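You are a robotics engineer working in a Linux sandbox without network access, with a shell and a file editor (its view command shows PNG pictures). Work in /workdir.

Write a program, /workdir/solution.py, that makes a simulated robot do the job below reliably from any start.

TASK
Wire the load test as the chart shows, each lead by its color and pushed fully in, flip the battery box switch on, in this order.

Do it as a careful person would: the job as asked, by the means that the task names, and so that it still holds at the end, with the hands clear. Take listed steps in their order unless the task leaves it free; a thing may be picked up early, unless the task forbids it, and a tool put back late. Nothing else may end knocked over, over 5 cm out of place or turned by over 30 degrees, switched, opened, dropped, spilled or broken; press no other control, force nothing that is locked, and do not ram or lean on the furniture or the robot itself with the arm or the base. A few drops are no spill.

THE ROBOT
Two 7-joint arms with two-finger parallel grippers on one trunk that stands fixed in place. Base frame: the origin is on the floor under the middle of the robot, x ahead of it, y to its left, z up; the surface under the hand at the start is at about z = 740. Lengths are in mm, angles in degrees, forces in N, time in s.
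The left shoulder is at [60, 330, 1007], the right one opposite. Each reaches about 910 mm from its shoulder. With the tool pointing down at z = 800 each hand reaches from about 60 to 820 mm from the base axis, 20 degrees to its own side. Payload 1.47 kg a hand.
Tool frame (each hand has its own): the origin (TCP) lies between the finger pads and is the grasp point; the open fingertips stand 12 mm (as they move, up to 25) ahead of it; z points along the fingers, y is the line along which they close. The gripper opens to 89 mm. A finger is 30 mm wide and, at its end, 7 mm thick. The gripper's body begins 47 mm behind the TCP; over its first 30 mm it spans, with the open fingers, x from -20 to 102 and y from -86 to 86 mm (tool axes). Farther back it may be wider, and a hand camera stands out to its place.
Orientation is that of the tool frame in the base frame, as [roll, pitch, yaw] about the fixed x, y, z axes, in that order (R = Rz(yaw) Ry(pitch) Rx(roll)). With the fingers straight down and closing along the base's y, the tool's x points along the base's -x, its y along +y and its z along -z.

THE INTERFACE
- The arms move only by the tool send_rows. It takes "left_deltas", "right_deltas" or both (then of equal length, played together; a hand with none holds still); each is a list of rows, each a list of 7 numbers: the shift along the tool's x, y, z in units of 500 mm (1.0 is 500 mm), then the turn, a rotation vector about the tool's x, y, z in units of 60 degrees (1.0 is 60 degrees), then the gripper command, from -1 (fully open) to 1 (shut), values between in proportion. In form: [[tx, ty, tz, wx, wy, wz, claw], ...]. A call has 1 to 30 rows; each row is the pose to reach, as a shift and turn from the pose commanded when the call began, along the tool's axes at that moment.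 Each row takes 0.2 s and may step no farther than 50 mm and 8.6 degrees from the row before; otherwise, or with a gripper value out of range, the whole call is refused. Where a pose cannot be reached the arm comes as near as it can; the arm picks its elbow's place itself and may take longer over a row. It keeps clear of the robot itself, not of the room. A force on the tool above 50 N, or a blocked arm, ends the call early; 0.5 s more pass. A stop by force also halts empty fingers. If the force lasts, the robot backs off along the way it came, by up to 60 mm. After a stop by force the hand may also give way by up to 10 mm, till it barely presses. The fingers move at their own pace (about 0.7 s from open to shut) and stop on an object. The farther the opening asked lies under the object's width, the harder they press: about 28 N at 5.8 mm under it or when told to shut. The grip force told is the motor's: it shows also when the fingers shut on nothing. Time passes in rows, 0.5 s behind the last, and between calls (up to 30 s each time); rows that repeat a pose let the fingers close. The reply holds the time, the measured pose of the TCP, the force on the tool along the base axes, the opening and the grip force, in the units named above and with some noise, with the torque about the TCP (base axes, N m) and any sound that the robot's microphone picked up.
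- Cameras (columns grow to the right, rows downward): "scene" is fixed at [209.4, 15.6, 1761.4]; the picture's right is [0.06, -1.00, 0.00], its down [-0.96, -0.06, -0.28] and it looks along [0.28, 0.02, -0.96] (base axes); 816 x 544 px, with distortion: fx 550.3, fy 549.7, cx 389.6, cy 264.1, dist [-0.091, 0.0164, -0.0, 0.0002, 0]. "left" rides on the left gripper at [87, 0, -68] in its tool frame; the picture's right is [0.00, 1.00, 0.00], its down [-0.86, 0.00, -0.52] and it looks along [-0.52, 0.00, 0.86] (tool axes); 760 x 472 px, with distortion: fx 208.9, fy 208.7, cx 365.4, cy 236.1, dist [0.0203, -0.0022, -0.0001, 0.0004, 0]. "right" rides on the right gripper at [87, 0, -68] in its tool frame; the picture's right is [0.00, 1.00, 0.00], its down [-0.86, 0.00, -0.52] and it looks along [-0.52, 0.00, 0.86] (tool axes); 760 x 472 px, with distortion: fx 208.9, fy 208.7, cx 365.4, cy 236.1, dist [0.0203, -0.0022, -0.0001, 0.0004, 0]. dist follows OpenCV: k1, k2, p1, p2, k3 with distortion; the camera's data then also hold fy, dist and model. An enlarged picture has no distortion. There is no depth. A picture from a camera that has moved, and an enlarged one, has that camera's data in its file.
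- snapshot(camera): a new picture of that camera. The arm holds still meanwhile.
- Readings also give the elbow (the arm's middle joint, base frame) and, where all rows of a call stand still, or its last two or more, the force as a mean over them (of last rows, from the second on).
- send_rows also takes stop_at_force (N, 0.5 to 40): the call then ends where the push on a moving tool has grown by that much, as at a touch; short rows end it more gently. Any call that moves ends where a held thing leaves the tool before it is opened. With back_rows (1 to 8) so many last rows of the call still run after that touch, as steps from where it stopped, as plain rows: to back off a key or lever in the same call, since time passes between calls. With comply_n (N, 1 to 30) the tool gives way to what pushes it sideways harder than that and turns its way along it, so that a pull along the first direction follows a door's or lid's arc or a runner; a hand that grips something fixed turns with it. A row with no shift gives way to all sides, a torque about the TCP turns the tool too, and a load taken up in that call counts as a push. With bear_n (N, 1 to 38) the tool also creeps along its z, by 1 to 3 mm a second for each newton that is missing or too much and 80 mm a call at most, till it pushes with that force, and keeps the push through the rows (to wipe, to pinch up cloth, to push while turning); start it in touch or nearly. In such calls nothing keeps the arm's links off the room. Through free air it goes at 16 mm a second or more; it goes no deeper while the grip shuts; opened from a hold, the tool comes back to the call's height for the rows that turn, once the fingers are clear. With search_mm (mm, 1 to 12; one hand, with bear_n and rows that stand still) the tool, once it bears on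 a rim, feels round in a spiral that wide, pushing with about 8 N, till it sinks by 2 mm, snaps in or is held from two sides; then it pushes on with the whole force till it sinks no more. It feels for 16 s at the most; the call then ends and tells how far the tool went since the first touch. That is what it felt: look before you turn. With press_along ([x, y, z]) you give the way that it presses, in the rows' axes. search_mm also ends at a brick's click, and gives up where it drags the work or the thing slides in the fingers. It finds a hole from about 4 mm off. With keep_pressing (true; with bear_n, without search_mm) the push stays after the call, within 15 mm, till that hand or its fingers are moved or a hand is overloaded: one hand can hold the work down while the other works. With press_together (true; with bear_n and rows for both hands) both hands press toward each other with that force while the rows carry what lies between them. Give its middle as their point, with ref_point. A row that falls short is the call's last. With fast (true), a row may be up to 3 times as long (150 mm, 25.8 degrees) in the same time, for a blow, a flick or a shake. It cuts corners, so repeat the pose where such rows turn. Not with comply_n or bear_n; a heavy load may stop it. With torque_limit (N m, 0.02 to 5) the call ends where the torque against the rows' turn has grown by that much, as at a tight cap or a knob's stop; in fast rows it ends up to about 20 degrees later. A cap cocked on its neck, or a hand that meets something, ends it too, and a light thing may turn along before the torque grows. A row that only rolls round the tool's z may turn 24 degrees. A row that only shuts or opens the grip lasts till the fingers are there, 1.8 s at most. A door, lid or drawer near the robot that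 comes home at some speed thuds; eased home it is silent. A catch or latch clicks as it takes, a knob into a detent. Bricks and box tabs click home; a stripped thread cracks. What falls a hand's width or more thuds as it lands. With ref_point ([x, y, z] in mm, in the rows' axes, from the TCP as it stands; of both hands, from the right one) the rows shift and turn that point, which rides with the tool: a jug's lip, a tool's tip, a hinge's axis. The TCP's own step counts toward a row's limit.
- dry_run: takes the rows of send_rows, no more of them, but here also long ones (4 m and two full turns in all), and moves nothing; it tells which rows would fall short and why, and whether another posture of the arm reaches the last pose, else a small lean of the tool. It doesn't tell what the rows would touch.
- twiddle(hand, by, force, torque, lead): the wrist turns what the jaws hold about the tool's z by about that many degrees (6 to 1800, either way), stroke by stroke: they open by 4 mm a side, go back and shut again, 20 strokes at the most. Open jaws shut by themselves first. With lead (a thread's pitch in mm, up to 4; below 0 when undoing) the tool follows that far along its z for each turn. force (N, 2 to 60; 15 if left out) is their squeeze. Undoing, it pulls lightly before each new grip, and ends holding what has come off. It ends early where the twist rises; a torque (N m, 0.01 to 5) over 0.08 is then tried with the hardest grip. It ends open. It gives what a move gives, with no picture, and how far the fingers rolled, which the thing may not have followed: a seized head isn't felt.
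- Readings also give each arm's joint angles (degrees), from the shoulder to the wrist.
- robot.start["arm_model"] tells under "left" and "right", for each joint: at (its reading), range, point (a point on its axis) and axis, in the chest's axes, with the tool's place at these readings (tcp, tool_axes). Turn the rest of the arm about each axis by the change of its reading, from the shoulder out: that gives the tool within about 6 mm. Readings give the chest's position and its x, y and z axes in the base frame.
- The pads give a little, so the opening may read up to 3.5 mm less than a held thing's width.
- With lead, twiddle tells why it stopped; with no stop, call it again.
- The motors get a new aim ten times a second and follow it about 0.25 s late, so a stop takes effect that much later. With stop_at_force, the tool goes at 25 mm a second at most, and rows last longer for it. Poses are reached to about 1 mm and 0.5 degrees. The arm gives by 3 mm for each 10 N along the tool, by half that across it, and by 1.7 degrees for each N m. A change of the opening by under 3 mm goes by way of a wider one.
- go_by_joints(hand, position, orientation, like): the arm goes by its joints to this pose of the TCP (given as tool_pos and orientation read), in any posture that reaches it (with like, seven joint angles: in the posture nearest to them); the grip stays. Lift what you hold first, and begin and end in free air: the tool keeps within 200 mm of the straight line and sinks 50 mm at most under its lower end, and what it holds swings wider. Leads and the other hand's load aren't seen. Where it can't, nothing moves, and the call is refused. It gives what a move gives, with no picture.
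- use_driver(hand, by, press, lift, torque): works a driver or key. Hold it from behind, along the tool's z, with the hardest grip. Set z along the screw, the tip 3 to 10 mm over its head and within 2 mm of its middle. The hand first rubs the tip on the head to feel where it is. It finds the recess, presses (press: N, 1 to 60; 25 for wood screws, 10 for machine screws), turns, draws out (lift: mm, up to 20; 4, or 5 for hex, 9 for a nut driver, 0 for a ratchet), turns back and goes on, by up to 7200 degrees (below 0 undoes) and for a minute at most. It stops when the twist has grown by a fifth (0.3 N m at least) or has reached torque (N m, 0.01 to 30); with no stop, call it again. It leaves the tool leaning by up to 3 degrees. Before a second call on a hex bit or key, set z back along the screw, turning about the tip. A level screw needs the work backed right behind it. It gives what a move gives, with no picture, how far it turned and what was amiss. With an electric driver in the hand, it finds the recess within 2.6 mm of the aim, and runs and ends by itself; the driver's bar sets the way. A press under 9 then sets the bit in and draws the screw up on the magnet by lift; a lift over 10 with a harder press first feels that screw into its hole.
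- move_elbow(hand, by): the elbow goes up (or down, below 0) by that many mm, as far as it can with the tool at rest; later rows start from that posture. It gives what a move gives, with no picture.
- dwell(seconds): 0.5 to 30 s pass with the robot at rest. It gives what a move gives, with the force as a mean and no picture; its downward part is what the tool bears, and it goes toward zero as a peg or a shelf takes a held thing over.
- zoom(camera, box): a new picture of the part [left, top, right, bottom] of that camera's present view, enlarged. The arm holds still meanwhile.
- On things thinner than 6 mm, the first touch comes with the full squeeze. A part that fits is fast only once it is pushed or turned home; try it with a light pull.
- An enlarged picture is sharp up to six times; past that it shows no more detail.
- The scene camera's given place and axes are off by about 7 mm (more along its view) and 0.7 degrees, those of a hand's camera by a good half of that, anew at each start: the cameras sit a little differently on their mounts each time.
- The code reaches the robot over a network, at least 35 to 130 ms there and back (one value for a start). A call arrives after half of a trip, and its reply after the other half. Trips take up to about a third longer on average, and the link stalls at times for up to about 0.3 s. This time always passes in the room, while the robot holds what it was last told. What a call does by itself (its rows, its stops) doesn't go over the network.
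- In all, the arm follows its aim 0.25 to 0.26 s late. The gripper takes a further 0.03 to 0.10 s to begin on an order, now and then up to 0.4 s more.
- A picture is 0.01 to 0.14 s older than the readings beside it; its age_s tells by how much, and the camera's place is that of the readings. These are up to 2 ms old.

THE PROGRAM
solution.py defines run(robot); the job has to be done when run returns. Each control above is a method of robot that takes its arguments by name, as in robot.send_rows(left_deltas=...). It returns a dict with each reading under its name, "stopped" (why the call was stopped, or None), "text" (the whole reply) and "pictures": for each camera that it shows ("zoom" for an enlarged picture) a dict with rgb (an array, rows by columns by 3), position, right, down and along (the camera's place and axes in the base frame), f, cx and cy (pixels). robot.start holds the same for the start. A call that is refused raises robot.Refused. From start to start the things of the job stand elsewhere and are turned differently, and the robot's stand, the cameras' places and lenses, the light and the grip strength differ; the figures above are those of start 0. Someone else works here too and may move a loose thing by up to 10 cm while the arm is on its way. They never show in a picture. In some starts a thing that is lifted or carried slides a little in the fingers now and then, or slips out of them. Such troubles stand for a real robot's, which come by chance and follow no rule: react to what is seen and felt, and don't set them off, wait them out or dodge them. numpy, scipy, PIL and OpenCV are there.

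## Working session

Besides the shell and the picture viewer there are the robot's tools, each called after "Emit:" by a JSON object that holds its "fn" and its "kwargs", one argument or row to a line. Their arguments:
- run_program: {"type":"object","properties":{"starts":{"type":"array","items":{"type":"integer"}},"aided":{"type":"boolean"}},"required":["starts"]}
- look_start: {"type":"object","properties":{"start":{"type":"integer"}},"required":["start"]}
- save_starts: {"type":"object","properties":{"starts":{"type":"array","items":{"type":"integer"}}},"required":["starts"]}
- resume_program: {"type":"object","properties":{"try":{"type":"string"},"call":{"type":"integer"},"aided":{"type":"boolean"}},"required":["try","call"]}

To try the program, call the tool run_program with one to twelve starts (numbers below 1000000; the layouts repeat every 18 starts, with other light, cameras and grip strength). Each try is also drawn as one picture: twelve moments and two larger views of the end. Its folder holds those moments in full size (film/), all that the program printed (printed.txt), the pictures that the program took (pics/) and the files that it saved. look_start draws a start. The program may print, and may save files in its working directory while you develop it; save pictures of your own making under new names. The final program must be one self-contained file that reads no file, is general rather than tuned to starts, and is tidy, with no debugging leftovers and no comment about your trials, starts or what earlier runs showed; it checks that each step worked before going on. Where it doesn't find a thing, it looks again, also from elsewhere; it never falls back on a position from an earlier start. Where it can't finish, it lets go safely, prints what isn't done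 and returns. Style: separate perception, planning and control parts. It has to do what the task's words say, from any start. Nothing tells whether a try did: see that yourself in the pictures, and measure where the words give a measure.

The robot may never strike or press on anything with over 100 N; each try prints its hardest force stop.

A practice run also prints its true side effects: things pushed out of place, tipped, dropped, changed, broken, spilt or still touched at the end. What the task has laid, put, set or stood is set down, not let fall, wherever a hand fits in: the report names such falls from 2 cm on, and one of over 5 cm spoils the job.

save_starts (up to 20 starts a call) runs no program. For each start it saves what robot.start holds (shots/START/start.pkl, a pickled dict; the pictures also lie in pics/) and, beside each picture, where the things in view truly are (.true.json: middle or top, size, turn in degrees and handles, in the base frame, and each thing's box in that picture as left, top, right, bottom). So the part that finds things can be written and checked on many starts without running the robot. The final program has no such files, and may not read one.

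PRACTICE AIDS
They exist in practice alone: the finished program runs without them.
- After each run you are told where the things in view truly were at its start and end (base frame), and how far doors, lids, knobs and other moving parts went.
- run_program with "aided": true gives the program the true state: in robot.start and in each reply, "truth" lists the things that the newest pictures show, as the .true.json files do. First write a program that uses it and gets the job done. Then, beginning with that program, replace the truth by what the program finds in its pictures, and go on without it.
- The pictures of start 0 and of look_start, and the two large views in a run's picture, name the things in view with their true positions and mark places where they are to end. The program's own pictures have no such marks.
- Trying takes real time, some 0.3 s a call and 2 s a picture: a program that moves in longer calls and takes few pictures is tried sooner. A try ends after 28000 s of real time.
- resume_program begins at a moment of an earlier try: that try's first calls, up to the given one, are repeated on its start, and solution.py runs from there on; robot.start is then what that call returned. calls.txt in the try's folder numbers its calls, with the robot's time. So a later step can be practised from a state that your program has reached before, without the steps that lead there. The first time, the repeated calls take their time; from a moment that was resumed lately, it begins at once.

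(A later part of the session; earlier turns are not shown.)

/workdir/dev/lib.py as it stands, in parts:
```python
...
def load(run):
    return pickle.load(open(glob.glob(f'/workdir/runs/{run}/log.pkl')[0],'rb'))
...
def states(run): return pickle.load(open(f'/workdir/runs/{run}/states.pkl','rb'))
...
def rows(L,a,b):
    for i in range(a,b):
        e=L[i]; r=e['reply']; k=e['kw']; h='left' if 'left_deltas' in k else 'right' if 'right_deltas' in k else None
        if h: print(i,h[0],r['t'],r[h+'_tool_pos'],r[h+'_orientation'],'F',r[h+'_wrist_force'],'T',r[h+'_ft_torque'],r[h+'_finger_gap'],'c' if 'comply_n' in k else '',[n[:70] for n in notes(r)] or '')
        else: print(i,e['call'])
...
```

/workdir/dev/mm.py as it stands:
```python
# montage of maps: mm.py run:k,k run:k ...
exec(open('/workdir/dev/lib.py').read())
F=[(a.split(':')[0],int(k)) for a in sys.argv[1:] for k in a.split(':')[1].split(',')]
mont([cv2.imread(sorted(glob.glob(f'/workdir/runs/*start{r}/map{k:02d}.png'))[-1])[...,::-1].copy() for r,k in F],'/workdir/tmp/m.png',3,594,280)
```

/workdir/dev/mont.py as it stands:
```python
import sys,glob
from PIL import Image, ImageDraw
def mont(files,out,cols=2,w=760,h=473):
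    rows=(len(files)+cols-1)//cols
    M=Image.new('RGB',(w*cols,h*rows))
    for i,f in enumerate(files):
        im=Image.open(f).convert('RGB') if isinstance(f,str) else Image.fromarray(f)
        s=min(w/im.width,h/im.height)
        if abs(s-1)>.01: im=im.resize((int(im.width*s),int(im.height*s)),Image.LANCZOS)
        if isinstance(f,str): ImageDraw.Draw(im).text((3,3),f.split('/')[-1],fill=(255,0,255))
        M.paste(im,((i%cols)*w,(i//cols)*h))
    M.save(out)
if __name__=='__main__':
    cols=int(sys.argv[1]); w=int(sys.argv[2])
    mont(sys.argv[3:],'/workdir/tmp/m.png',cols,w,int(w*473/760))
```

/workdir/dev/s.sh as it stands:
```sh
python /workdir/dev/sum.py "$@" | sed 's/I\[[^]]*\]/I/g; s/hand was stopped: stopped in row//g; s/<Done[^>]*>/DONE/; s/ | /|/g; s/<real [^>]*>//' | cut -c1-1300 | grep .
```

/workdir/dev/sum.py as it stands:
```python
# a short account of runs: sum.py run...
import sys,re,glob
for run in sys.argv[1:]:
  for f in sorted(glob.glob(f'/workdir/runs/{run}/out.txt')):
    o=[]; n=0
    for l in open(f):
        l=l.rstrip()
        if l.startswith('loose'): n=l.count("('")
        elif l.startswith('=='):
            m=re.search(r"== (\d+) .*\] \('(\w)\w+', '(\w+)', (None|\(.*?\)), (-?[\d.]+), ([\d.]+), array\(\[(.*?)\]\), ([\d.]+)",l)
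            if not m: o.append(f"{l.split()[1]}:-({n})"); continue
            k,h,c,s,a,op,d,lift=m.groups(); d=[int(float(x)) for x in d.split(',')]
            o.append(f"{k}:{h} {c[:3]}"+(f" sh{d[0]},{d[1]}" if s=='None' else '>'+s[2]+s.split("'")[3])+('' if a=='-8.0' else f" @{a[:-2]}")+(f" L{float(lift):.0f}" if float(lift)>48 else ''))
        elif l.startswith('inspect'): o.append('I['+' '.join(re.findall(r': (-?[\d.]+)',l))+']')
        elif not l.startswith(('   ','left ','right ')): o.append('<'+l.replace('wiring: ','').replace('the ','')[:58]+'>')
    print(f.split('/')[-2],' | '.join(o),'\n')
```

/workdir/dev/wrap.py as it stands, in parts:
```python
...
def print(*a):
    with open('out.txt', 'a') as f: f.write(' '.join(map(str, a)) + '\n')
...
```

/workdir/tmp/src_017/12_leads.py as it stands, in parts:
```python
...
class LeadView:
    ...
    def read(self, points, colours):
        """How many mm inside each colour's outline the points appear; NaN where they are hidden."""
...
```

Emit:
{"fn": "run_program", "kwargs": {
  "starts": [120,121,122,123,124,125,127,128,129,134,135,146],
  "aided": false
}}

```text
start 120: the program ran to its end; ended at 977 s after 587 calls; force stops 0; side effects: none; picture: runs/020_start120/film.png
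truly, at the start (base frame, mm): black banana lead middle [467.0, 80.0, 742.0]; black rig plug middle [573.0, 121.0, 745.0], turned 98.0 degrees; black rig plug middle [580.0, 70.0, 745.0], turned 98.0 degrees; red banana lead middle [478.0, -36.0, 742.0]; red rig plug middle [579.0, 19.0, 745.0], turned 106.0 degrees; red rig plug middle [593.0, -32.0, 745.0], turned 106.0 degrees; yellow banana lead middle [482.0, 264.0, 742.0]; yellow rig plug middle [596.0, 270.0, 745.0], turned 80.0 degrees; yellow rig plug middle [587.0, 219.0, 745.0], turned 80.0 degrees; orange banana lead middle [496.0, -167.0, 742.0]; orange rig plug middle [609.0, -159.0, 745.0], turned 87.0 degrees; orange rig plug middle [602.0, -209.0, 745.0], turned 81.0 degrees; blue banana lead middle [472.0, -104.0, 743.0]; blue rig plug middle [581.0, -69.0, 745.0], turned 97.0 degrees; blue rig plug middle [585.0, -119.0, 745.0], turned 91.0 degrees; battery box switch middle [712.0, 228.0, 827.0], turned to -12.0 degrees (shut -12.0, open 12.0)
truly, at the end (base frame, mm): black banana lead middle [583.0, 106.0, 759.0]; black rig plug middle [674.0, 210.0, 782.0], turned 86.0 degrees; black rig plug middle [678.0, -1.0, 782.0], turned 93.0 degrees; red banana lead middle [602.0, 188.0, 769.0]; red rig plug middle [701.0, 117.0, 782.0], turned 91.0 degrees; red rig plug middle [677.0, 249.0, 782.0], turned 87.0 degrees; yellow banana lead middle [603.0, 10.0, 769.0]; yellow rig plug middle [681.0, -41.0, 782.0], turned 93.0 degrees; yellow rig plug middle [702.0, 77.0, 782.0], turned 91.0 degrees; orange banana lead middle [578.0, -143.0, 762.0]; orange rig plug middle [683.0, -81.0, 782.0], turned 93.0 degrees; orange rig plug middle [687.0, -197.0, 782.0], turned 84.0 degrees; blue banana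 lead middle [580.0, -161.0, 761.0]; blue rig plug middle [685.0, -121.0, 782.0], turned 93.0 degrees; blue rig plug middle [682.0, -236.0, 782.0], turned 83.0 degrees; battery box switch middle [712.0, 227.0, 827.0], turned to 12.0 degrees (shut -12.0, open 12.0)
truly, parts that move: battery box switch turns from -12 (shut) to 12 (open) degrees: -12 at the start, -12 to 12 on the way, 12 at the end

start 121: the program ran to its end; ended at 954 s after 585 calls; force stops 0; side effects: none; picture: runs/020_start121/film.png
truly, at the start (base frame, mm): black banana lead middle [401.0, 244.0, 742.0]; black rig plug middle [515.0, 256.0, 745.0], turned 83.0 degrees; black rig plug middle [508.0, 205.0, 745.0], turned 83.0 degrees; red banana lead middle [377.0, 98.0, 742.0]; red rig plug middle [485.0, 137.0, 745.0], turned 97.0 degrees; red rig plug middle [491.0, 85.0, 745.0], turned 97.0 degrees; yellow banana lead middle [341.0, 348.0, 742.0]; yellow rig plug middle [454.0, 335.0, 745.0], turned 71.0 degrees; yellow rig plug middle [437.0, 286.0, 745.0], turned 71.0 degrees; orange banana lead middle [417.0, -87.0, 742.0]; orange rig plug middle [529.0, -62.0, 745.0], turned 90.0 degrees; orange rig plug middle [528.0, -114.0, 745.0], turned 90.0 degrees; blue banana lead middle [433.0, 29.0, 742.0]; blue rig plug middle [548.0, 29.0, 745.0], turned 77.0 degrees; blue rig plug middle [536.0, -21.0, 745.0], turned 77.0 degrees; battery box switch middle [633.0, 336.0, 827.0], turned to -12.0 degrees (shut -12.0, open 12.0)
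truly, at the end (base frame, mm): black banana lead middle [505.0, 214.0, 761.0]; black rig plug middle [599.0, 317.0, 782.0], turned 88.0 degrees; black rig plug middle [599.0, 105.0, 782.0], turned 88.0 degrees; red banana lead middle [501.0, 308.0, 763.0]; red rig plug middle [576.0, 228.0, 782.0], turned 88.0 degrees; red rig plug middle [601.0, 357.0, 782.0], turned 88.0 degrees; yellow banana lead middle [496.0, 117.0, 762.0]; yellow rig plug middle [598.0, 65.0, 782.0], turned 88.0 degrees; yellow rig plug middle [575.0, 188.0, 782.0], turned 88.0 degrees; orange banana lead middle [492.0, -37.0, 762.0]; orange rig plug middle [596.0, 25.0, 782.0], turned 88.0 degrees; orange rig plug middle [601.0, -97.0, 782.0], turned 90.0 degrees; blue banana lead middle [491.0, -76.0, 763.0]; blue rig plug middle [595.0, -14.0, 782.0], turned 87.0 degrees; blue rig plug middle [601.0, -137.0, 782.0], turned 90.0 degrees; battery box switch middle [636.0, 336.0, 827.0], turned to 12.0 degrees (shut -12.0, open 12.0)
truly, parts that move: battery box switch turns from -12 (shut) to 12 (open) degrees: -12 at the start, -12 to 12 on the way, 12 at the end

start 122: the program ran to its end; ended at 909 s after 552 calls; force stops 0; side effects: none; picture: runs/020_start122/film.png
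truly, at the start (base frame, mm): black banana lead middle [525.0, 130.0, 742.0]; black rig plug middle [635.0, 153.0, 745.0], turned 94.0 degrees; black rig plug middle [636.0, 107.0, 745.0], turned 90.0 degrees; red banana lead middle [501.0, -25.0, 742.0]; red rig plug middle [602.0, 28.0, 745.0], turned 104.0 degrees; red rig plug middle [615.0, -23.0, 745.0], turned 104.0 degrees; yellow banana lead middle [493.0, 202.0, 742.0]; yellow rig plug middle [606.0, 249.0, 745.0], turned 107.0 degrees; yellow rig plug middle [597.0, 200.0, 745.0], turned 104.0 degrees; orange banana lead middle [446.0, -258.0, 742.0]; orange rig plug middle [529.0, -180.0, 745.0], turned 120.0 degrees; orange rig plug middle [555.0, -225.0, 745.0], turned 120.0 degrees; blue banana lead middle [521.0, -139.0, 742.0]; blue rig plug middle [611.0, -68.0, 745.0], turned 115.0 degrees; blue rig plug middle [633.0, -115.0, 745.0], turned 115.0 degrees; battery box switch middle [714.0, 227.0, 827.0], turned to -12.0 degrees (shut -12.0, open 12.0)
truly, at the end (base frame, mm): black banana lead middle [594.0, 96.0, 761.0]; black rig plug middle [680.0, 204.0, 782.0], turned 95.0 degrees; black rig plug middle [701.0, -3.0, 782.0], turned 88.0 degrees; red banana lead middle [584.0, 167.0, 762.0]; red rig plug middle [677.0, 244.0, 782.0], turned 95.0 degrees; red rig plug middle [702.0, 110.0, 782.0], turned 90.0 degrees; yellow banana lead middle [608.0, 7.0, 766.0]; yellow rig plug middle [700.0, -43.0, 782.0], turned 88.0 degrees; yellow rig plug middle [701.0, 70.0, 782.0], turned 90.0 degrees; orange banana lead middle [592.0, -135.0, 764.0]; orange rig plug middle [699.0, -83.0, 782.0], turned 88.0 degrees; orange rig plug middle [699.0, -197.0, 782.0], turned 85.0 degrees; blue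 banana lead middle [589.0, -174.0, 762.0]; blue rig plug middle [697.0, -123.0, 782.0], turned 88.0 degrees; blue rig plug middle [696.0, -236.0, 782.0], turned 84.0 degrees; battery box switch middle [714.0, 226.0, 827.0], turned to 12.0 degrees (shut -12.0, open 12.0)
truly, parts that move: battery box switch turns from -12 (shut) to 12 (open) degrees: -12 at the start, -12 to 12 on the way, 12 at the end

start 123: the program ran to its end; ended at 1275 s after 831 calls; force stops 0; side effects: rig red lead b on the floor; picture: runs/020_start123/film.png
truly, at the start (base frame, mm): black banana lead middle [328.0, 10.0, 742.0]; black rig plug middle [429.0, 61.0, 745.0], turned 104.0 degrees; black rig plug middle [442.0, 11.0, 745.0], turned 104.0 degrees; red banana lead middle [342.0, -86.0, 742.0]; red rig plug middle [444.0, -33.0, 745.0], turned 104.0 degrees; red rig plug middle [456.0, -84.0, 745.0], turned 104.0 degrees; yellow banana lead middle [382.0, 202.0, 742.0]; yellow rig plug middle [495.0, 217.0, 745.0], turned 84.0 degrees; yellow rig plug middle [490.0, 166.0, 745.0], turned 84.0 degrees; orange banana lead middle [323.0, -234.0, 742.0]; orange rig plug middle [429.0, -275.0, 745.0], turned 56.0 degrees; orange rig plug middle [400.0, -318.0, 745.0], turned 56.0 degrees; blue banana lead middle [374.0, -159.0, 742.0]; blue rig plug middle [486.0, -137.0, 745.0], turned 88.0 degrees; blue rig plug middle [484.0, -189.0, 745.0], turned 88.0 degrees; battery box switch middle [570.0, 139.0, 827.0], turned to -12.0 degrees (shut -12.0, open 12.0)
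truly, at the end (base frame, mm): black banana lead middle [448.0, 4.0, 762.0]; black rig plug middle [536.0, 115.0, 782.0], turned 96.0 degrees; black rig plug middle [551.0, -98.0, 782.0], turned 90.0 degrees; red banana lead middle [262.0, 122.0, 23.0]; red rig plug middle [158.0, -2.0, 51.0], turned -22.0 degrees; red rig plug middle [257.0, 281.0, 6.0], turned -157.0 degrees; yellow banana lead middle [442.0, -97.0, 763.0]; yellow rig plug middle [551.0, -138.0, 782.0], turned 90.0 degrees; yellow rig plug middle [519.0, -23.0, 782.0], turned 98.0 degrees; orange banana lead middle [444.0, -237.0, 762.0]; orange rig plug middle [551.0, -178.0, 782.0], turned 90.0 degrees; orange rig plug middle [551.0, -297.0, 782.0], turned 90.0 degrees; blue banana lead middle [444.0, -278.0, 763.0]; blue rig plug middle [551.0, -218.0, 782.0], turned 90.0 degrees; blue rig plug middle [550.0, -337.0, 782.0], turned 90.0 degrees; battery box switch middle [570.0, 139.0, 827.0], turned to -12.0 degrees (shut -12.0, open 12.0)
truly, parts that move: battery box switch turns from -12 (shut) to 12 (open) degrees: -12 at the start, -12 to -12 on the way, -12 at the end

start 124: the program ran to its end; ended at 922 s after 551 calls; force stops 0; side effects: none; picture: runs/020_start124/film.png
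truly, at the start (base frame, mm): black banana lead middle [479.0, 77.0, 742.0]; black rig plug middle [591.0, 94.0, 745.0], turned 85.0 degrees; black rig plug middle [587.0, 42.0, 745.0], turned 85.0 degrees; red banana lead middle [433.0, -50.0, 742.0]; red rig plug middle [546.0, -38.0, 745.0], turned 83.0 degrees; red rig plug middle [540.0, -90.0, 745.0], turned 83.0 degrees; yellow banana lead middle [460.0, 228.0, 742.0]; yellow rig plug middle [570.0, 257.0, 745.0], turned 92.0 degrees; yellow rig plug middle [572.0, 205.0, 745.0], turned 92.0 degrees; orange banana lead middle [461.0, -254.0, 742.0]; orange rig plug middle [575.0, -255.0, 745.0], turned 76.0 degrees; orange rig plug middle [563.0, -306.0, 745.0], turned 76.0 degrees; blue banana lead middle [476.0, -160.0, 742.0]; blue rig plug middle [588.0, -137.0, 745.0], turned 88.0 degrees; blue rig plug middle [587.0, -189.0, 745.0], turned 88.0 degrees; battery box switch middle [663.0, 180.0, 827.0], turned to -12.0 degrees (shut -12.0, open 12.0)
truly, at the end (base frame, mm): black banana lead middle [545.0, 44.0, 760.0]; black rig plug middle [631.0, 153.0, 782.0], turned 100.0 degrees; black rig plug middle [652.0, -48.0, 782.0], turned 90.0 degrees; red banana lead middle [547.0, 125.0, 766.0]; red rig plug middle [651.0, 67.0, 782.0], turned 90.0 degrees; red rig plug middle [624.0, 193.0, 782.0], turned 100.0 degrees; yellow banana lead middle [558.0, -37.0, 765.0]; yellow rig plug middle [652.0, -88.0, 782.0], turned 90.0 degrees; yellow rig plug middle [651.0, 27.0, 782.0], turned 90.0 degrees; orange banana lead middle [545.0, -189.0, 763.0]; orange rig plug middle [652.0, -128.0, 782.0], turned 90.0 degrees; orange rig plug middle [651.0, -247.0, 782.0], turned 90.0 degrees; blue banana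 lead middle [544.0, -228.0, 762.0]; blue rig plug middle [652.0, -168.0, 782.0], turned 90.0 degrees; blue rig plug middle [650.0, -287.0, 782.0], turned 89.0 degrees; battery box switch middle [663.0, 179.0, 827.0], turned to 12.0 degrees (shut -12.0, open 12.0)
truly, parts that move: battery box switch turns from -12 (shut) to 12 (open) degrees: -12 at the start, -12 to 12 on the way, 12 at the end

start 125: the program ran to its end; ended at 892 s after 527 calls; force stops 0; side effects: none; picture: runs/020_start125/film.png
truly, at the start (base frame, mm): black banana lead middle [484.0, 166.0, 742.0]; black rig plug middle [596.0, 146.0, 745.0], turned 66.0 degrees; black rig plug middle [575.0, 98.0, 745.0], turned 66.0 degrees; red banana lead middle [468.0, 15.0, 742.0]; red rig plug middle [581.0, 32.0, 745.0], turned 85.0 degrees; red rig plug middle [577.0, -20.0, 745.0], turned 85.0 degrees; yellow banana lead middle [448.0, 332.0, 742.0]; yellow rig plug middle [554.0, 289.0, 745.0], turned 55.0 degrees; yellow rig plug middle [524.0, 247.0, 745.0], turned 55.0 degrees; orange banana lead middle [378.0, -133.0, 744.0]; orange rig plug middle [486.0, -174.0, 745.0], turned 64.0 degrees; orange rig plug middle [453.0, -218.0, 745.0], turned 53.0 degrees; blue banana lead middle [408.0, -102.0, 742.0]; blue rig plug middle [514.0, -60.0, 745.0], turned 96.0 degrees; blue rig plug middle [522.0, -112.0, 745.0], turned 99.0 degrees; battery box switch middle [686.0, 231.0, 827.0], turned to -12.0 degrees (shut -12.0, open 12.0)
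truly, at the end (base frame, mm): black banana lead middle [547.0, 115.0, 761.0]; black rig plug middle [650.0, 210.0, 782.0], turned 90.0 degrees; black rig plug middle [639.0, 8.0, 782.0], turned 85.0 degrees; red banana lead middle [544.0, 182.0, 762.0]; red rig plug middle [650.0, 250.0, 782.0], turned 90.0 degrees; red rig plug middle [649.0, 120.0, 782.0], turned 92.0 degrees; yellow banana lead middle [549.0, 23.0, 765.0]; yellow rig plug middle [635.0, -31.0, 782.0], turned 84.0 degrees; yellow rig plug middle [651.0, 80.0, 782.0], turned 92.0 degrees; orange banana lead middle [536.0, -137.0, 762.0]; orange rig plug middle [631.0, -71.0, 782.0], turned 85.0 degrees; orange rig plug middle [651.0, -199.0, 782.0], turned 90.0 degrees; blue banana lead middle [535.0, -180.0, 762.0]; blue rig plug middle [628.0, -111.0, 782.0], turned 84.0 degrees; blue rig plug middle [652.0, -238.0, 782.0], turned 90.0 degrees; battery box switch middle [686.0, 229.0, 827.0], turned to 12.0 degrees (shut -12.0, open 12.0)
truly, parts that move: battery box switch turns from -12 (shut) to 12 (open) degrees: -12 at the start, -12 to 12 on the way, 12 at the end

start 127: the program ran to its end; ended at 957 s after 579 calls; force stops 0; side effects: none; picture: runs/020_start127/film.png
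truly, at the start (base frame, mm): black banana lead middle [420.0, 9.0, 742.0]; black rig plug middle [533.0, 20.0, 745.0], turned 82.0 degrees; black rig plug middle [526.0, -32.0, 745.0], turned 82.0 degrees; red banana lead middle [487.0, -111.0, 742.0]; red rig plug middle [599.0, -93.0, 745.0], turned 86.0 degrees; red rig plug middle [596.0, -145.0, 745.0], turned 86.0 degrees; yellow banana lead middle [464.0, 162.0, 742.0]; yellow rig plug middle [578.0, 167.0, 745.0], turned 80.0 degrees; yellow rig plug middle [569.0, 116.0, 745.0], turned 80.0 degrees; orange banana lead middle [426.0, -363.0, 742.0]; orange rig plug middle [521.0, -304.0, 745.0], turned 113.0 degrees; orange rig plug middle [541.0, -352.0, 745.0], turned 113.0 degrees; blue banana lead middle [474.0, -226.0, 742.0]; blue rig plug middle [588.0, -211.0, 745.0], turned 84.0 degrees; blue rig plug middle [582.0, -263.0, 745.0], turned 84.0 degrees; battery box switch middle [671.0, 127.0, 827.0], turned to -12.0 degrees (shut -12.0, open 12.0)
truly, at the end (base frame, mm): black banana lead middle [546.0, 1.0, 760.0]; black rig plug middle [636.0, 105.0, 782.0], turned 92.0 degrees; black rig plug middle [647.0, -101.0, 782.0], turned 89.0 degrees; red banana lead middle [551.0, 89.0, 766.0]; red rig plug middle [649.0, 19.0, 782.0], turned 82.0 degrees; red rig plug middle [635.0, 145.0, 782.0], turned 92.0 degrees; yellow banana lead middle [554.0, -84.0, 765.0]; yellow rig plug middle [646.0, -141.0, 782.0], turned 88.0 degrees; yellow rig plug middle [643.0, -21.0, 782.0], turned 82.0 degrees; orange banana lead middle [532.0, -232.0, 762.0]; orange rig plug middle [645.0, -181.0, 782.0], turned 89.0 degrees; orange rig plug middle [629.0, -303.0, 782.0], turned 92.0 degrees; blue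 banana lead middle [531.0, -277.0, 763.0]; blue rig plug middle [644.0, -221.0, 782.0], turned 88.0 degrees; blue rig plug middle [630.0, -343.0, 782.0], turned 92.0 degrees; battery box switch middle [671.0, 126.0, 827.0], turned to 12.0 degrees (shut -12.0, open 12.0)
truly, parts that move: battery box switch turns from -12 (shut) to 12 (open) degrees: -12 at the start, -12 to 12 on the way, 12 at the end

start 128: the program ran to its end; ended at 1039 s after 610 calls; force stops 0; side effects: none; picture: runs/020_start128/film.png
truly, at the start (base frame, mm): black banana lead middle [452.0, 154.0, 742.0]; black rig plug middle [566.0, 154.0, 745.0], turned 77.0 degrees; black rig plug middle [554.0, 104.0, 745.0], turned 77.0 degrees; red banana lead middle [488.0, -23.0, 744.0]; red rig plug middle [587.0, 37.0, 745.0], turned 109.0 degrees; red rig plug middle [601.0, -13.0, 745.0], turned 107.0 degrees; yellow banana lead middle [485.0, 236.0, 742.0]; yellow rig plug middle [595.0, 265.0, 745.0], turned 92.0 degrees; yellow rig plug middle [597.0, 213.0, 745.0], turned 92.0 degrees; orange banana lead middle [415.0, -191.0, 742.0]; orange rig plug middle [529.0, -186.0, 745.0], turned 79.0 degrees; orange rig plug middle [519.0, -237.0, 745.0], turned 79.0 degrees; blue banana lead middle [448.0, -95.0, 743.0]; blue rig plug middle [560.0, -93.0, 745.0], turned 78.0 degrees; blue rig plug middle [554.0, -137.0, 745.0], turned 79.0 degrees; battery box switch middle [677.0, 241.0, 827.0], turned to -12.0 degrees (shut -12.0, open 12.0)
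truly, at the end (base frame, mm): black banana lead middle [553.0, 107.0, 760.0]; black rig plug middle [643.0, 218.0, 782.0], turned 95.0 degrees; black rig plug middle [652.0, 2.0, 782.0], turned 90.0 degrees; red banana lead middle [557.0, 190.0, 766.0]; red rig plug middle [651.0, 119.0, 782.0], turned 88.0 degrees; red rig plug middle [639.0, 258.0, 782.0], turned 95.0 degrees; yellow banana lead middle [557.0, 16.0, 764.0]; yellow rig plug middle [652.0, -38.0, 782.0], turned 90.0 degrees; yellow rig plug middle [649.0, 79.0, 782.0], turned 88.0 degrees; orange banana lead middle [537.0, -128.0, 761.0]; orange rig plug middle [652.0, -78.0, 782.0], turned 90.0 degrees; orange rig plug middle [635.0, -197.0, 782.0], turned 83.0 degrees; blue banana lead middle [540.0, -188.0, 761.0]; blue rig plug middle [652.0, -118.0, 782.0], turned 90.0 degrees; blue rig plug middle [630.0, -237.0, 782.0], turned 83.0 degrees; battery box switch middle [677.0, 241.0, 827.0], turned to 12.0 degrees (shut -12.0, open 12.0)
truly, parts that move: battery box switch turns from -12 (shut) to 12 (open) degrees: -12 at the start, -12 to 12 on the way, 12 at the end

start 129: the program ran to its end; ended at 824 s after 492 calls; force stops 1, the hardest at 50 N; side effects: none; picture: runs/020_start129/film.png
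truly, at the start (base frame, mm): black banana lead middle [300.0, 117.0, 742.0]; black rig plug middle [411.0, 141.0, 745.0], turned 89.0 degrees; black rig plug middle [410.0, 89.0, 745.0], turned 89.0 degrees; red banana lead middle [332.0, -26.0, 746.0]; red rig plug middle [436.0, 16.0, 745.0], turned 100.0 degrees; red rig plug middle [445.0, -35.0, 745.0], turned 99.0 degrees; yellow banana lead middle [299.0, 200.0, 742.0]; yellow rig plug middle [381.0, 279.0, 745.0], turned 121.0 degrees; yellow rig plug middle [408.0, 234.0, 745.0], turned 121.0 degrees; orange banana lead middle [266.0, -132.0, 742.0]; orange rig plug middle [375.0, -165.0, 745.0], turned 60.0 degrees; orange rig plug middle [349.0, -210.0, 745.0], turned 60.0 degrees; blue banana lead middle [260.0, -38.0, 742.0]; blue rig plug middle [373.0, -54.0, 745.0], turned 69.0 degrees; blue rig plug middle [354.0, -102.0, 745.0], turned 69.0 degrees; battery box switch middle [508.0, 234.0, 827.0], turned to -12.0 degrees (shut -12.0, open 12.0)
truly, at the end (base frame, mm): black banana lead middle [392.0, 95.0, 762.0]; black rig plug middle [477.0, 207.0, 782.0], turned 102.0 degrees; black rig plug middle [502.0, 3.0, 782.0], turned 90.0 degrees; red banana lead middle [365.0, 177.0, 764.0]; red rig plug middle [469.0, 246.0, 782.0], turned 102.0 degrees; red rig plug middle [473.0, 125.0, 782.0], turned 90.0 degrees; yellow banana lead middle [396.0, 12.0, 763.0]; yellow rig plug middle [501.0, -37.0, 782.0], turned 89.0 degrees; yellow rig plug middle [473.0, 85.0, 782.0], turned 90.0 degrees; orange banana lead middle [378.0, -127.0, 762.0]; orange rig plug middle [501.0, -77.0, 782.0], turned 90.0 degrees; orange rig plug middle [466.0, -196.0, 782.0], turned 90.0 degrees; blue banana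 lead middle [378.0, -163.0, 764.0]; blue rig plug middle [501.0, -117.0, 782.0], turned 90.0 degrees; blue rig plug middle [466.0, -236.0, 782.0], turned 90.0 degrees; battery box switch middle [508.0, 233.0, 827.0], turned to 12.0 degrees (shut -12.0, open 12.0)
truly, parts that move: battery box switch turns from -12 (shut) to 12 (open) degrees: -12 at the start, -12 to 12 on the way, 12 at the end

start 134: the program ran to its end; ended at 1060 s after 634 calls; force stops 0; side effects: none; picture: runs/020_start134/film.png
truly, at the start (base frame, mm): black banana lead middle [500.0, 101.0, 742.0]; black rig plug middle [614.0, 89.0, 745.0], turned 71.0 degrees; black rig plug middle [597.0, 40.0, 745.0], turned 71.0 degrees; red banana lead middle [498.0, -11.0, 742.0]; red rig plug middle [612.0, -5.0, 745.0], turned 80.0 degrees; red rig plug middle [603.0, -56.0, 745.0], turned 80.0 degrees; yellow banana lead middle [480.0, 211.0, 742.0]; yellow rig plug middle [590.0, 241.0, 745.0], turned 92.0 degrees; yellow rig plug middle [592.0, 189.0, 745.0], turned 92.0 degrees; orange banana lead middle [426.0, -296.0, 743.0]; orange rig plug middle [502.0, -211.0, 746.0], turned 127.0 degrees; orange rig plug middle [532.0, -253.0, 745.0], turned 125.0 degrees; blue banana lead middle [505.0, -202.0, 742.0]; blue rig plug middle [605.0, -148.0, 745.0], turned 105.0 degrees; blue rig plug middle [619.0, -198.0, 745.0], turned 105.0 degrees; battery box switch middle [727.0, 173.0, 827.0], turned to -12.0 degrees (shut -12.0, open 12.0)
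truly, at the end (base frame, mm): black banana lead middle [600.0, 49.0, 761.0]; black rig plug middle [692.0, 151.0, 782.0], turned 92.0 degrees; black rig plug middle [702.0, -51.0, 782.0], turned 90.0 degrees; red banana lead middle [590.0, 123.0, 762.0]; red rig plug middle [691.0, 191.0, 782.0], turned 92.0 degrees; red rig plug middle [701.0, 67.0, 782.0], turned 91.0 degrees; yellow banana lead middle [610.0, -42.0, 765.0]; yellow rig plug middle [702.0, -91.0, 782.0], turned 90.0 degrees; yellow rig plug middle [701.0, 27.0, 782.0], turned 91.0 degrees; orange banana lead middle [591.0, -186.0, 762.0]; orange rig plug middle [702.0, -131.0, 782.0], turned 90.0 degrees; orange rig plug middle [693.0, -247.0, 782.0], turned 89.0 degrees; blue banana lead middle [590.0, -227.0, 763.0]; blue rig plug middle [702.0, -171.0, 782.0], turned 89.0 degrees; blue rig plug middle [692.0, -288.0, 782.0], turned 89.0 degrees; battery box switch middle [728.0, 172.0, 827.0], turned to 12.0 degrees (shut -12.0, open 12.0)
truly, parts that move: battery box switch turns from -12 (shut) to 12 (open) degrees: -12 at the start, -12 to 12 on the way, 12 at the end

start 135: the program ran to its end; ended at 881 s after 513 calls; force stops 0; side effects: none; picture: runs/020_start135/film.png
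truly, at the start (base frame, mm): black banana lead middle [498.0, 121.0, 742.0]; black rig plug middle [601.0, 171.0, 745.0], turned 102.0 degrees; black rig plug middle [612.0, 120.0, 745.0], turned 102.0 degrees; red banana lead middle [525.0, 5.0, 742.0]; red rig plug middle [629.0, 53.0, 745.0], turned 102.0 degrees; red rig plug middle [639.0, 2.0, 745.0], turned 102.0 degrees; yellow banana lead middle [456.0, 242.0, 742.0]; yellow rig plug middle [569.0, 257.0, 745.0], turned 85.0 degrees; yellow rig plug middle [564.0, 205.0, 745.0], turned 85.0 degrees; orange banana lead middle [418.0, -121.0, 743.0]; orange rig plug middle [529.0, -160.0, 746.0], turned 59.0 degrees; orange rig plug middle [491.0, -205.0, 746.0], turned 57.0 degrees; blue banana lead middle [516.0, -157.0, 742.0]; blue rig plug middle [620.0, -109.0, 745.0], turned 101.0 degrees; blue rig plug middle [630.0, -160.0, 745.0], turned 101.0 degrees; battery box switch middle [715.0, 231.0, 827.0], turned to -12.0 degrees (shut -12.0, open 12.0)
truly, at the end (base frame, mm): black banana lead middle [597.0, 107.0, 760.0]; black rig plug middle [678.0, 214.0, 782.0], turned 84.0 degrees; black rig plug middle [702.0, 2.0, 782.0], turned 90.0 degrees; red banana lead middle [608.0, 196.0, 770.0]; red rig plug middle [700.0, 117.0, 782.0], turned 91.0 degrees; red rig plug middle [682.0, 254.0, 782.0], turned 84.0 degrees; yellow banana lead middle [608.0, 14.0, 764.0]; yellow rig plug middle [702.0, -38.0, 782.0], turned 90.0 degrees; yellow rig plug middle [701.0, 77.0, 782.0], turned 91.0 degrees; orange banana lead middle [591.0, -154.0, 763.0]; orange rig plug middle [702.0, -78.0, 782.0], turned 90.0 degrees; orange rig plug middle [686.0, -205.0, 782.0], turned 95.0 degrees; blue banana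 lead middle [590.0, -174.0, 762.0]; blue rig plug middle [702.0, -118.0, 782.0], turned 90.0 degrees; blue rig plug middle [689.0, -245.0, 782.0], turned 94.0 degrees; battery box switch middle [716.0, 230.0, 827.0], turned to 12.0 degrees (shut -12.0, open 12.0)
truly, parts that move: battery box switch turns from -12 (shut) to 12 (open) degrees: -12 at the start, -12 to 12 on the way, 12 at the end

start 146: the program ran to its end; ended at 1075 s after 634 calls; force stops 0; side effects: none; picture: runs/020_start146/film.png
truly, at the start (base frame, mm): black banana lead middle [452.0, 154.0, 742.0]; black rig plug middle [566.0, 154.0, 745.0], turned 77.0 degrees; black rig plug middle [554.0, 103.0, 745.0], turned 77.0 degrees; red banana lead middle [488.0, -23.0, 744.0]; red rig plug middle [587.0, 37.0, 745.0], turned 109.0 degrees; red rig plug middle [601.0, -13.0, 745.0], turned 106.0 degrees; yellow banana lead middle [485.0, 236.0, 742.0]; yellow rig plug middle [596.0, 265.0, 745.0], turned 92.0 degrees; yellow rig plug middle [597.0, 213.0, 745.0], turned 92.0 degrees; orange banana lead middle [415.0, -191.0, 742.0]; orange rig plug middle [529.0, -187.0, 745.0], turned 79.0 degrees; orange rig plug middle [519.0, -238.0, 745.0], turned 79.0 degrees; blue banana lead middle [448.0, -95.0, 743.0]; blue rig plug middle [560.0, -93.0, 745.0], turned 78.0 degrees; blue rig plug middle [554.0, -138.0, 745.0], turned 79.0 degrees; battery box switch middle [677.0, 241.0, 827.0], turned to -12.0 degrees (shut -12.0, open 12.0)
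truly, at the end (base frame, mm): black banana lead middle [553.0, 106.0, 759.0]; black rig plug middle [643.0, 217.0, 782.0], turned 96.0 degrees; black rig plug middle [652.0, 3.0, 782.0], turned 90.0 degrees; red banana lead middle [600.0, 225.0, 766.0]; red rig plug middle [650.0, 119.0, 782.0], turned 88.0 degrees; red rig plug middle [640.0, 257.0, 782.0], turned 96.0 degrees; yellow banana lead middle [557.0, 16.0, 764.0]; yellow rig plug middle [652.0, -37.0, 782.0], turned 90.0 degrees; yellow rig plug middle [649.0, 79.0, 782.0], turned 88.0 degrees; orange banana lead middle [537.0, -142.0, 762.0]; orange rig plug middle [652.0, -77.0, 782.0], turned 90.0 degrees; orange rig plug middle [634.0, -197.0, 782.0], turned 83.0 degrees; blue banana lead middle [539.0, -159.0, 761.0]; blue rig plug middle [652.0, -117.0, 782.0], turned 90.0 degrees; blue rig plug middle [629.0, -237.0, 782.0], turned 83.0 degrees; battery box switch middle [677.0, 240.0, 827.0], turned to 12.0 degrees (shut -12.0, open 12.0)
truly, parts that move: battery box switch turns from -12 (shut) to 12 (open) degrees: -12 at the start, -12 to 12 on the way, 12 at the end
```

```bash
cd /workdir; sh dev/s.sh '020*' | grep -F '<' | cut -c1-520; python dev/mm.py 123:0,1,2,3,4,5; grep -B6 "^wiring" runs/020_start129/out.txt | grep -v "^loose\|box" | cut -c1-250
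```

```text
020_start120 0:l red sh-36,-16|1:l yel sh-99,16|2:l bla>cIN-|3:l bla>b-|4:l red>aIN|5:l red>b+ L48|6:l yel>aOUT|7:l yel>cIN+|8:r ora sh-68,-40|9:r ora sh-131,-24|10:r blu>l-|11:r ora sh3,104 @7|12:l blu>cOUT- @-14|<left hand can't reach that far>|I|13:r blu>cOUT- @-9|14:r ora>cOUT+|15:r ora>l+|I|DONE| 
020_start121 0:l red sh-105,-24|1:l bla>b-|2:l bla>cIN-|3:l red sh-62,0|4:l red sh-13,24|5:l yel>aOUT|6:l yel>cIN+|7:l red>aIN|8:l red>b+ @-14|<plug didn't snap in>|I|9:l red>b+ @-9|10:l blu sh-106,24|11:r blu sh-126,0|12:r ora>l+|13:l ora>cOUT+|14:r blu>l-|15:l blu>cOUT-|I|DONE| 
020_start123 0:r red sh-115,-24|1:r red sh-99,-8|2:l bla>b-|3:r bla>cIN-|4:r blu sh-107,16|5:r red sh-110,-126 @16|6:-(6)|I|7:r ora>cOUT+|8:-(5)|I|9:r ora>l+|10:-(4)|I|11:r blu sh-43,-16|12:-(4)|I|13:l yel>aOUT L48|14:-(3)|I|15:l yel>cIN+ L52|16:-(2)|I|17:r blu sh-44,16 @-20|18:-(2)|I|19:r blu>l-|20:-(1)|I|21:r blu>cOUT- @-14|22:-(0)|I|23:-(0)|24:-(0)|<no plug was found that can be taken>|I|25:-(0)|26:-(0)|27:-(0)|<no plug was found that can be taken>|I|28:-(0)|29:-(0)|30:-(0)|<no plug was found that can be taken>|
```

View /workdir/tmp/m.png

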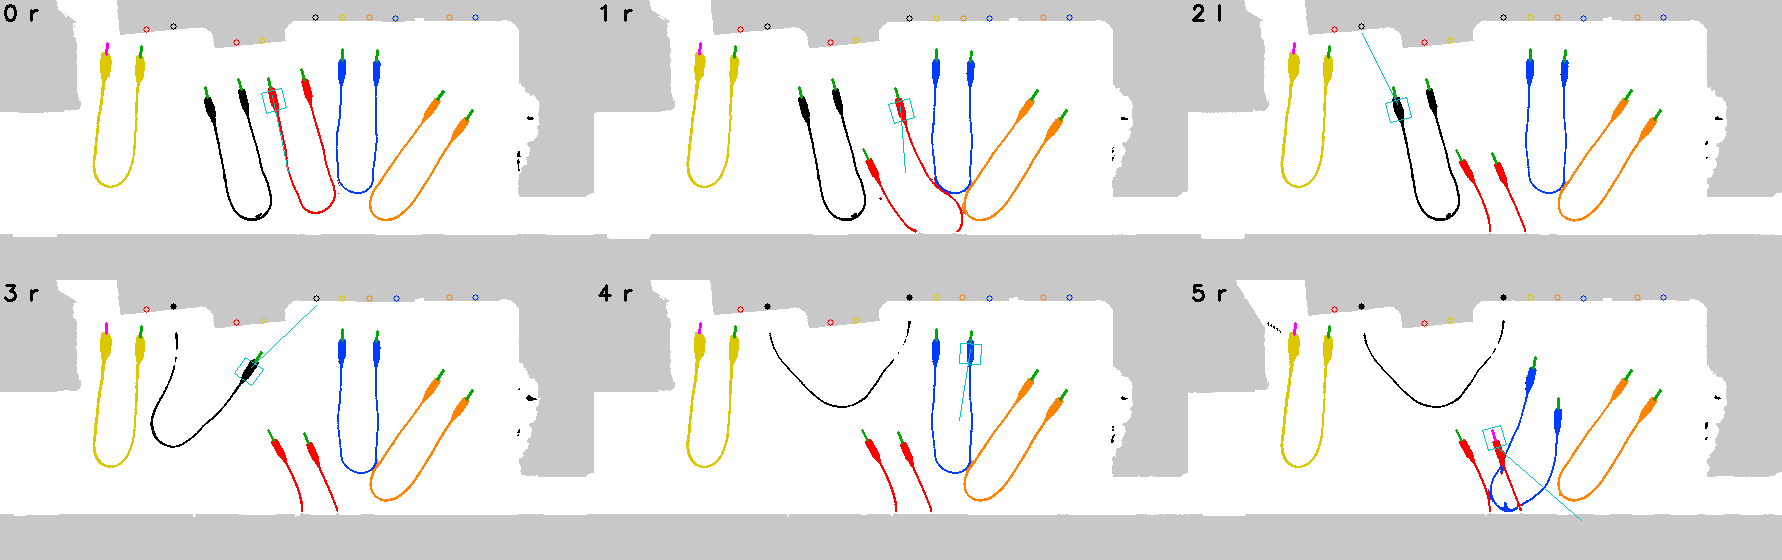

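```bash
cd /workdir && cat > tmp/t.py <<'E'
exec(open('/workdir/dev/lib.py').read())
L=load('020_start129'); SS=states('020_start129')
for i,e in enumerate(L):
    s=e['reply'].get('stopped')
    if s and 'as much as was asked' not in s: print(i,[k for k,S in enumerate(SS) if S['call']<=i][-1:],s); rows(L,i-4,i+4)
L=load('020_start123'); SS=states('020_start123'); rows(L,SS[5]['call']+4,SS[5]['call']+14)
E
python tmp/t.py | cut -c1-230; sh dev/s.sh '020*129'
```

```text
86 [1] stopped in row 2 (left hand): it sank and bears again, or is held from two sides; the commanded pose is now the measured one
82 l 139.1 [436.8, 202.6, 804.4] [-168.0, 7.7, -167.1] F [0.1, 0.6, -0.2] T [0.02, 0.0, -0.01] 10.3  
83 zoom
84 l 140.5 [448.0, 205.3, 803.5] [-167.9, 7.7, -167.1] F [-0.9, -0.8, 0.5] T [-0.02, 0.0, -0.02] 10.3  
85 l 142.5 [452.2, 205.5, 802.6] [-168.1, 7.3, -167.2] F [-9.8, 0.4, 4.3] T [0.04, 0.1, -0.01] 10.3  
86 l 145.2 [461.7, 208.7, 803.8] [-167.7, 7.2, -167.6] F [-0.1, -1.5, -0.3] T [0.0, 0.03, -0.01] 10.3  ['the left tool went since the first touch: [9.6, 3.1, 1.2]', 'stopped in row 2 (left hand): it sank and bears again, or is hel
87 l 146.2 [461.7, 208.7, 803.8] [-167.7, 7.2, -167.6] F [1.0, -1.0, 0.1] T [0.0, 0.03, 0.0] 10.3 c 
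88 l 147.4 [464.8, 209.0, 803.3] [-167.8, 6.8, -167.9] F [-8.4, -0.4, 2.5] T [-0.03, 0.14, -0.03] 10.3  ['heard: snap']
89 l 148.3 [466.2, 209.4, 803.2] [-167.8, 6.7, -167.9] F [-9.7, 0.4, 2.5] T [0.0, 0.16, 0.01] 10.3  
337 [9] stopped in row 9 (left hand): the force on the tool passed its limit at 50 N (the readings are from after the stop); the commanded pose is now the measured one
333 l 559.1 [281.5, 121.2, 836.3] [179.9, 8.1, 159.3] F [0.0, -0.1, -0.1] T [0.02, 0.02, -0.02] 17.9  
334 l 560.9 [281.5, 121.2, 818.1] [179.9, 8.2, 159.4] F [-0.6, 0.0, 0.0] T [-0.03, 0.01, -0.03] 17.9  
335 zoom
336 l 563.4 [280.1, 122.1, 775.7] [-179.9, 8.0, 158.1] F [-0.5, -0.1, 0.2] T [-0.02, 0.04, -0.01] 17.9  
337 l 565.9 [280.2, 121.5, 767.0] [-179.9, 7.9, 158.1] F [-0.7, 0.8, 0.1] T [0.02, -0.01, 0.0] 17.9  ['stops so far: 1, the hardest at 50 N', 'stopped in row 9 (left hand): the force on the tool passed its limit a']
338 l 566.6 [280.2, 121.3, 768.0] [-179.9, 8.0, 158.1] F [-0.8, -0.2, 0.3] T [0.0, -0.02, 0.01] 17.9  ['stops so far: 1, the hardest at 50 N']
339 l 567.8 [280.2, 121.3, 768.0] [-179.9, 7.9, 158.1] F [0.2, 0.4, 0.5] T [0.0, 0.02, 0.01] 10.9  ['stops so far: 1, the hardest at 50 N']
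340 zoom
381 [10] stopped in row 2 (left hand): it sank and bears again, or is held from two sides; the commanded pose is now the measured one
377 l 641.6 [466.7, -35.4, 803.7] [179.8, 8.0, -179.9] F [0.4, 0.5, -0.6] T [0.04, 0.03, 0.01] 11.1  ['stops so far: 1, the hardest at 50 N']
378 zoom
379 l 642.9 [476.3, -36.1, 804.4] [179.8, 8.0, 179.6] F [-0.4, 0.0, 0.1] T [-0.01, -0.01, -0.01] 11.1  ['stops so far: 1, the hardest at 50 N']
380 l 644.8 [478.7, -37.3, 804.7] [179.6, 7.6, 179.5] F [-7.8, 1.7, 4.1] T [0.07, 0.12, 0.01] 11.1  ['stops so far: 1, the hardest at 50 N']
381 l 647.7 [488.3, -36.2, 805.9] [-179.3, 8.1, 178.6] F [-0.4, -1.0, 0.7] T [-0.01, 0.02, 0.01] 11.1  ['the left tool went since the first touch: [9.6, 1.1, 1.3]', 'stops so far: 1, the hardest at 50 N', 'stopped in row 2 (left h
382 l 648.8 [488.4, -36.3, 806.0] [-179.4, 7.9, 178.6] F [-5.9, 1.4, 2.3] T [-0.01, 0.02, 0.04] 11.1 c ['stops so far: 1, the hardest at 50 N']
383 l 650.2 [493.4, -36.3, 805.4] [-179.5, 7.4, 178.6] F [-11.9, 3.3, 4.7] T [0.03, 0.1, 0.1] 11.1  ['heard: snap', 'stops so far: 1, the hardest at 50 N']
384 l 651.2 [493.5, -36.3, 805.3] [-179.6, 7.2, 178.6] F [-15.1, 4.2, 5.2] T [0.11, 0.18, 0.11] 11.1  ['stops so far: 1, the hardest at 50 N']
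416 [11] stopped in row 2 (right hand): it sank and bears again, or is held from two sides; the commanded pose is now the measured one
412 r 700.3 [462.6, -117.1, 805.4] [179.7, 8.5, 179.6] F [-0.3, -0.4, 0.6] T [-0.01, 0.01, -0.01] 10.9  ['stops so far: 1, the hardest at 50 N']
413 zoom
414 r 701.5 [470.6, -116.1, 802.4] [179.9, 7.8, 179.6] F [0.9, -0.6, -0.1] T [0.04, -0.01, 0.02] 10.9  ['stops so far: 1, the hardest at 50 N']
415 r 703.5 [475.9, -116.2, 803.1] [-179.9, 7.4, 179.8] F [-8.2, -0.6, 3.1] T [0.01, 0.06, 0.0] 10.9  ['stops so far: 1, the hardest at 50 N']
416 r 706.6 [486.5, -117.2, 805.0] [-179.7, 7.5, 179.9] F [-1.0, 0.6, -0.8] T [0.02, 0.06, -0.03] 10.9  ['the right tool went since the first touch: [10.4, -1.0, 1.7]', 'stops so far: 1, the hardest at 50 N', 'stopped in row 2 (ri
417 r 707.5 [486.5, -117.2, 805.0] [-179.7, 7.5, 179.9] F [-0.3, -1.0, -1.0] T [-0.01, 0.0, 0.05] 10.9 c ['stops so far: 1, the hardest at 50 N']
418 r 708.7 [490.7, -117.3, 804.4] [-179.5, 7.0, 179.9] F [-7.3, -1.4, 2.8] T [-0.03, 0.09, -0.03] 10.9  ['heard: snap', 'stops so far: 1, the hardest at 50 N']
419 r 709.7 [490.9, -117.3, 804.4] [-179.5, 7.0, 179.9] F [-10.4, -0.7, 4.3] T [-0.05, 0.1, -0.11] 10.9  ['stops so far: 1, the hardest at 50 N']
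199 r 327.9 [348.3, -83.4, 767.0] [-180.0, 8.0, -161.4] F [0.1, -0.4, 0.6] T [-0.03, 0.0, -0.01] 14.9  ['stopped in row 8 (right hand): the force on the tool changed by as muc']
200 r 328.6 [347.1, -83.5, 768.5] [-180.0, 8.0, -161.4] F [0.3, -0.2, -0.2] T [0.04, 0.03, -0.02] 14.9  
201 r 329.8 [347.1, -83.6, 768.3] [-180.0, 8.0, -161.4] F [-0.6, 0.1, 0.1] T [-0.02, 0.02, -0.03] 10.8  
202 r 339.8 [234.6, -222.7, 803.9] [-180.0, 8.2, 141.6] F [0.1, 0.4, 0.0] T [0.0, -0.03, -0.04] 10.8  
203 r 340.8 [234.5, -222.7, 802.0] [-180.0, 8.2, 141.6] F [-0.6, 0.4, 0.2] T [0.0, -0.02, -0.03] 10.8  ['right hand out of reach, approached as far as the arm can: row 2 (row ']
204 r 341.7 [234.4, -222.6, 802.0] [-180.0, 8.2, 141.6] F [-0.4, -0.2, -0.7] T [-0.04, 0.0, 0.0] 14.9  
205 r 343.2 [229.4, -218.0, 855.8] [179.9, 8.2, 141.6] F [0.2, -0.4, -0.7] T [-0.01, -0.01, -0.01] 14.9  ['heard: thud, thud']
206 r 344.2 [229.5, -217.9, 908.3] [179.9, 8.2, 141.6] F [-0.5, 0.9, 0.2] T [-0.04, -0.01, 0.0] 14.9  
207 r 346.6 [400.3, -485.3, 1020.8] [179.9, -0.4, -179.9] F [0.4, 1.3, 0.1] T [-0.02, -0.03, 0.01] 18.1  
208 l 348.1 [374.9, 216.1, 1012.1] [-179.6, 6.4, -179.4] F [0.2, -0.8, 0.1] T [0.02, -0.01, 0.0] 17.6  
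020_start129 0:l red sh-77,-16|1:l bla>b-|2:r bla>cIN-|3:r blu sh-76,-104|4:r ora>l+|5:r ora>cOUT+|6:l yel sh-129,-104|7:l red>b+|8:r red>aIN|9:l yel>aOUT|10:l yel>cIN+ @-5 L48|11:r blu>cOUT-|12:r blu>l-|I|DONE| 
```

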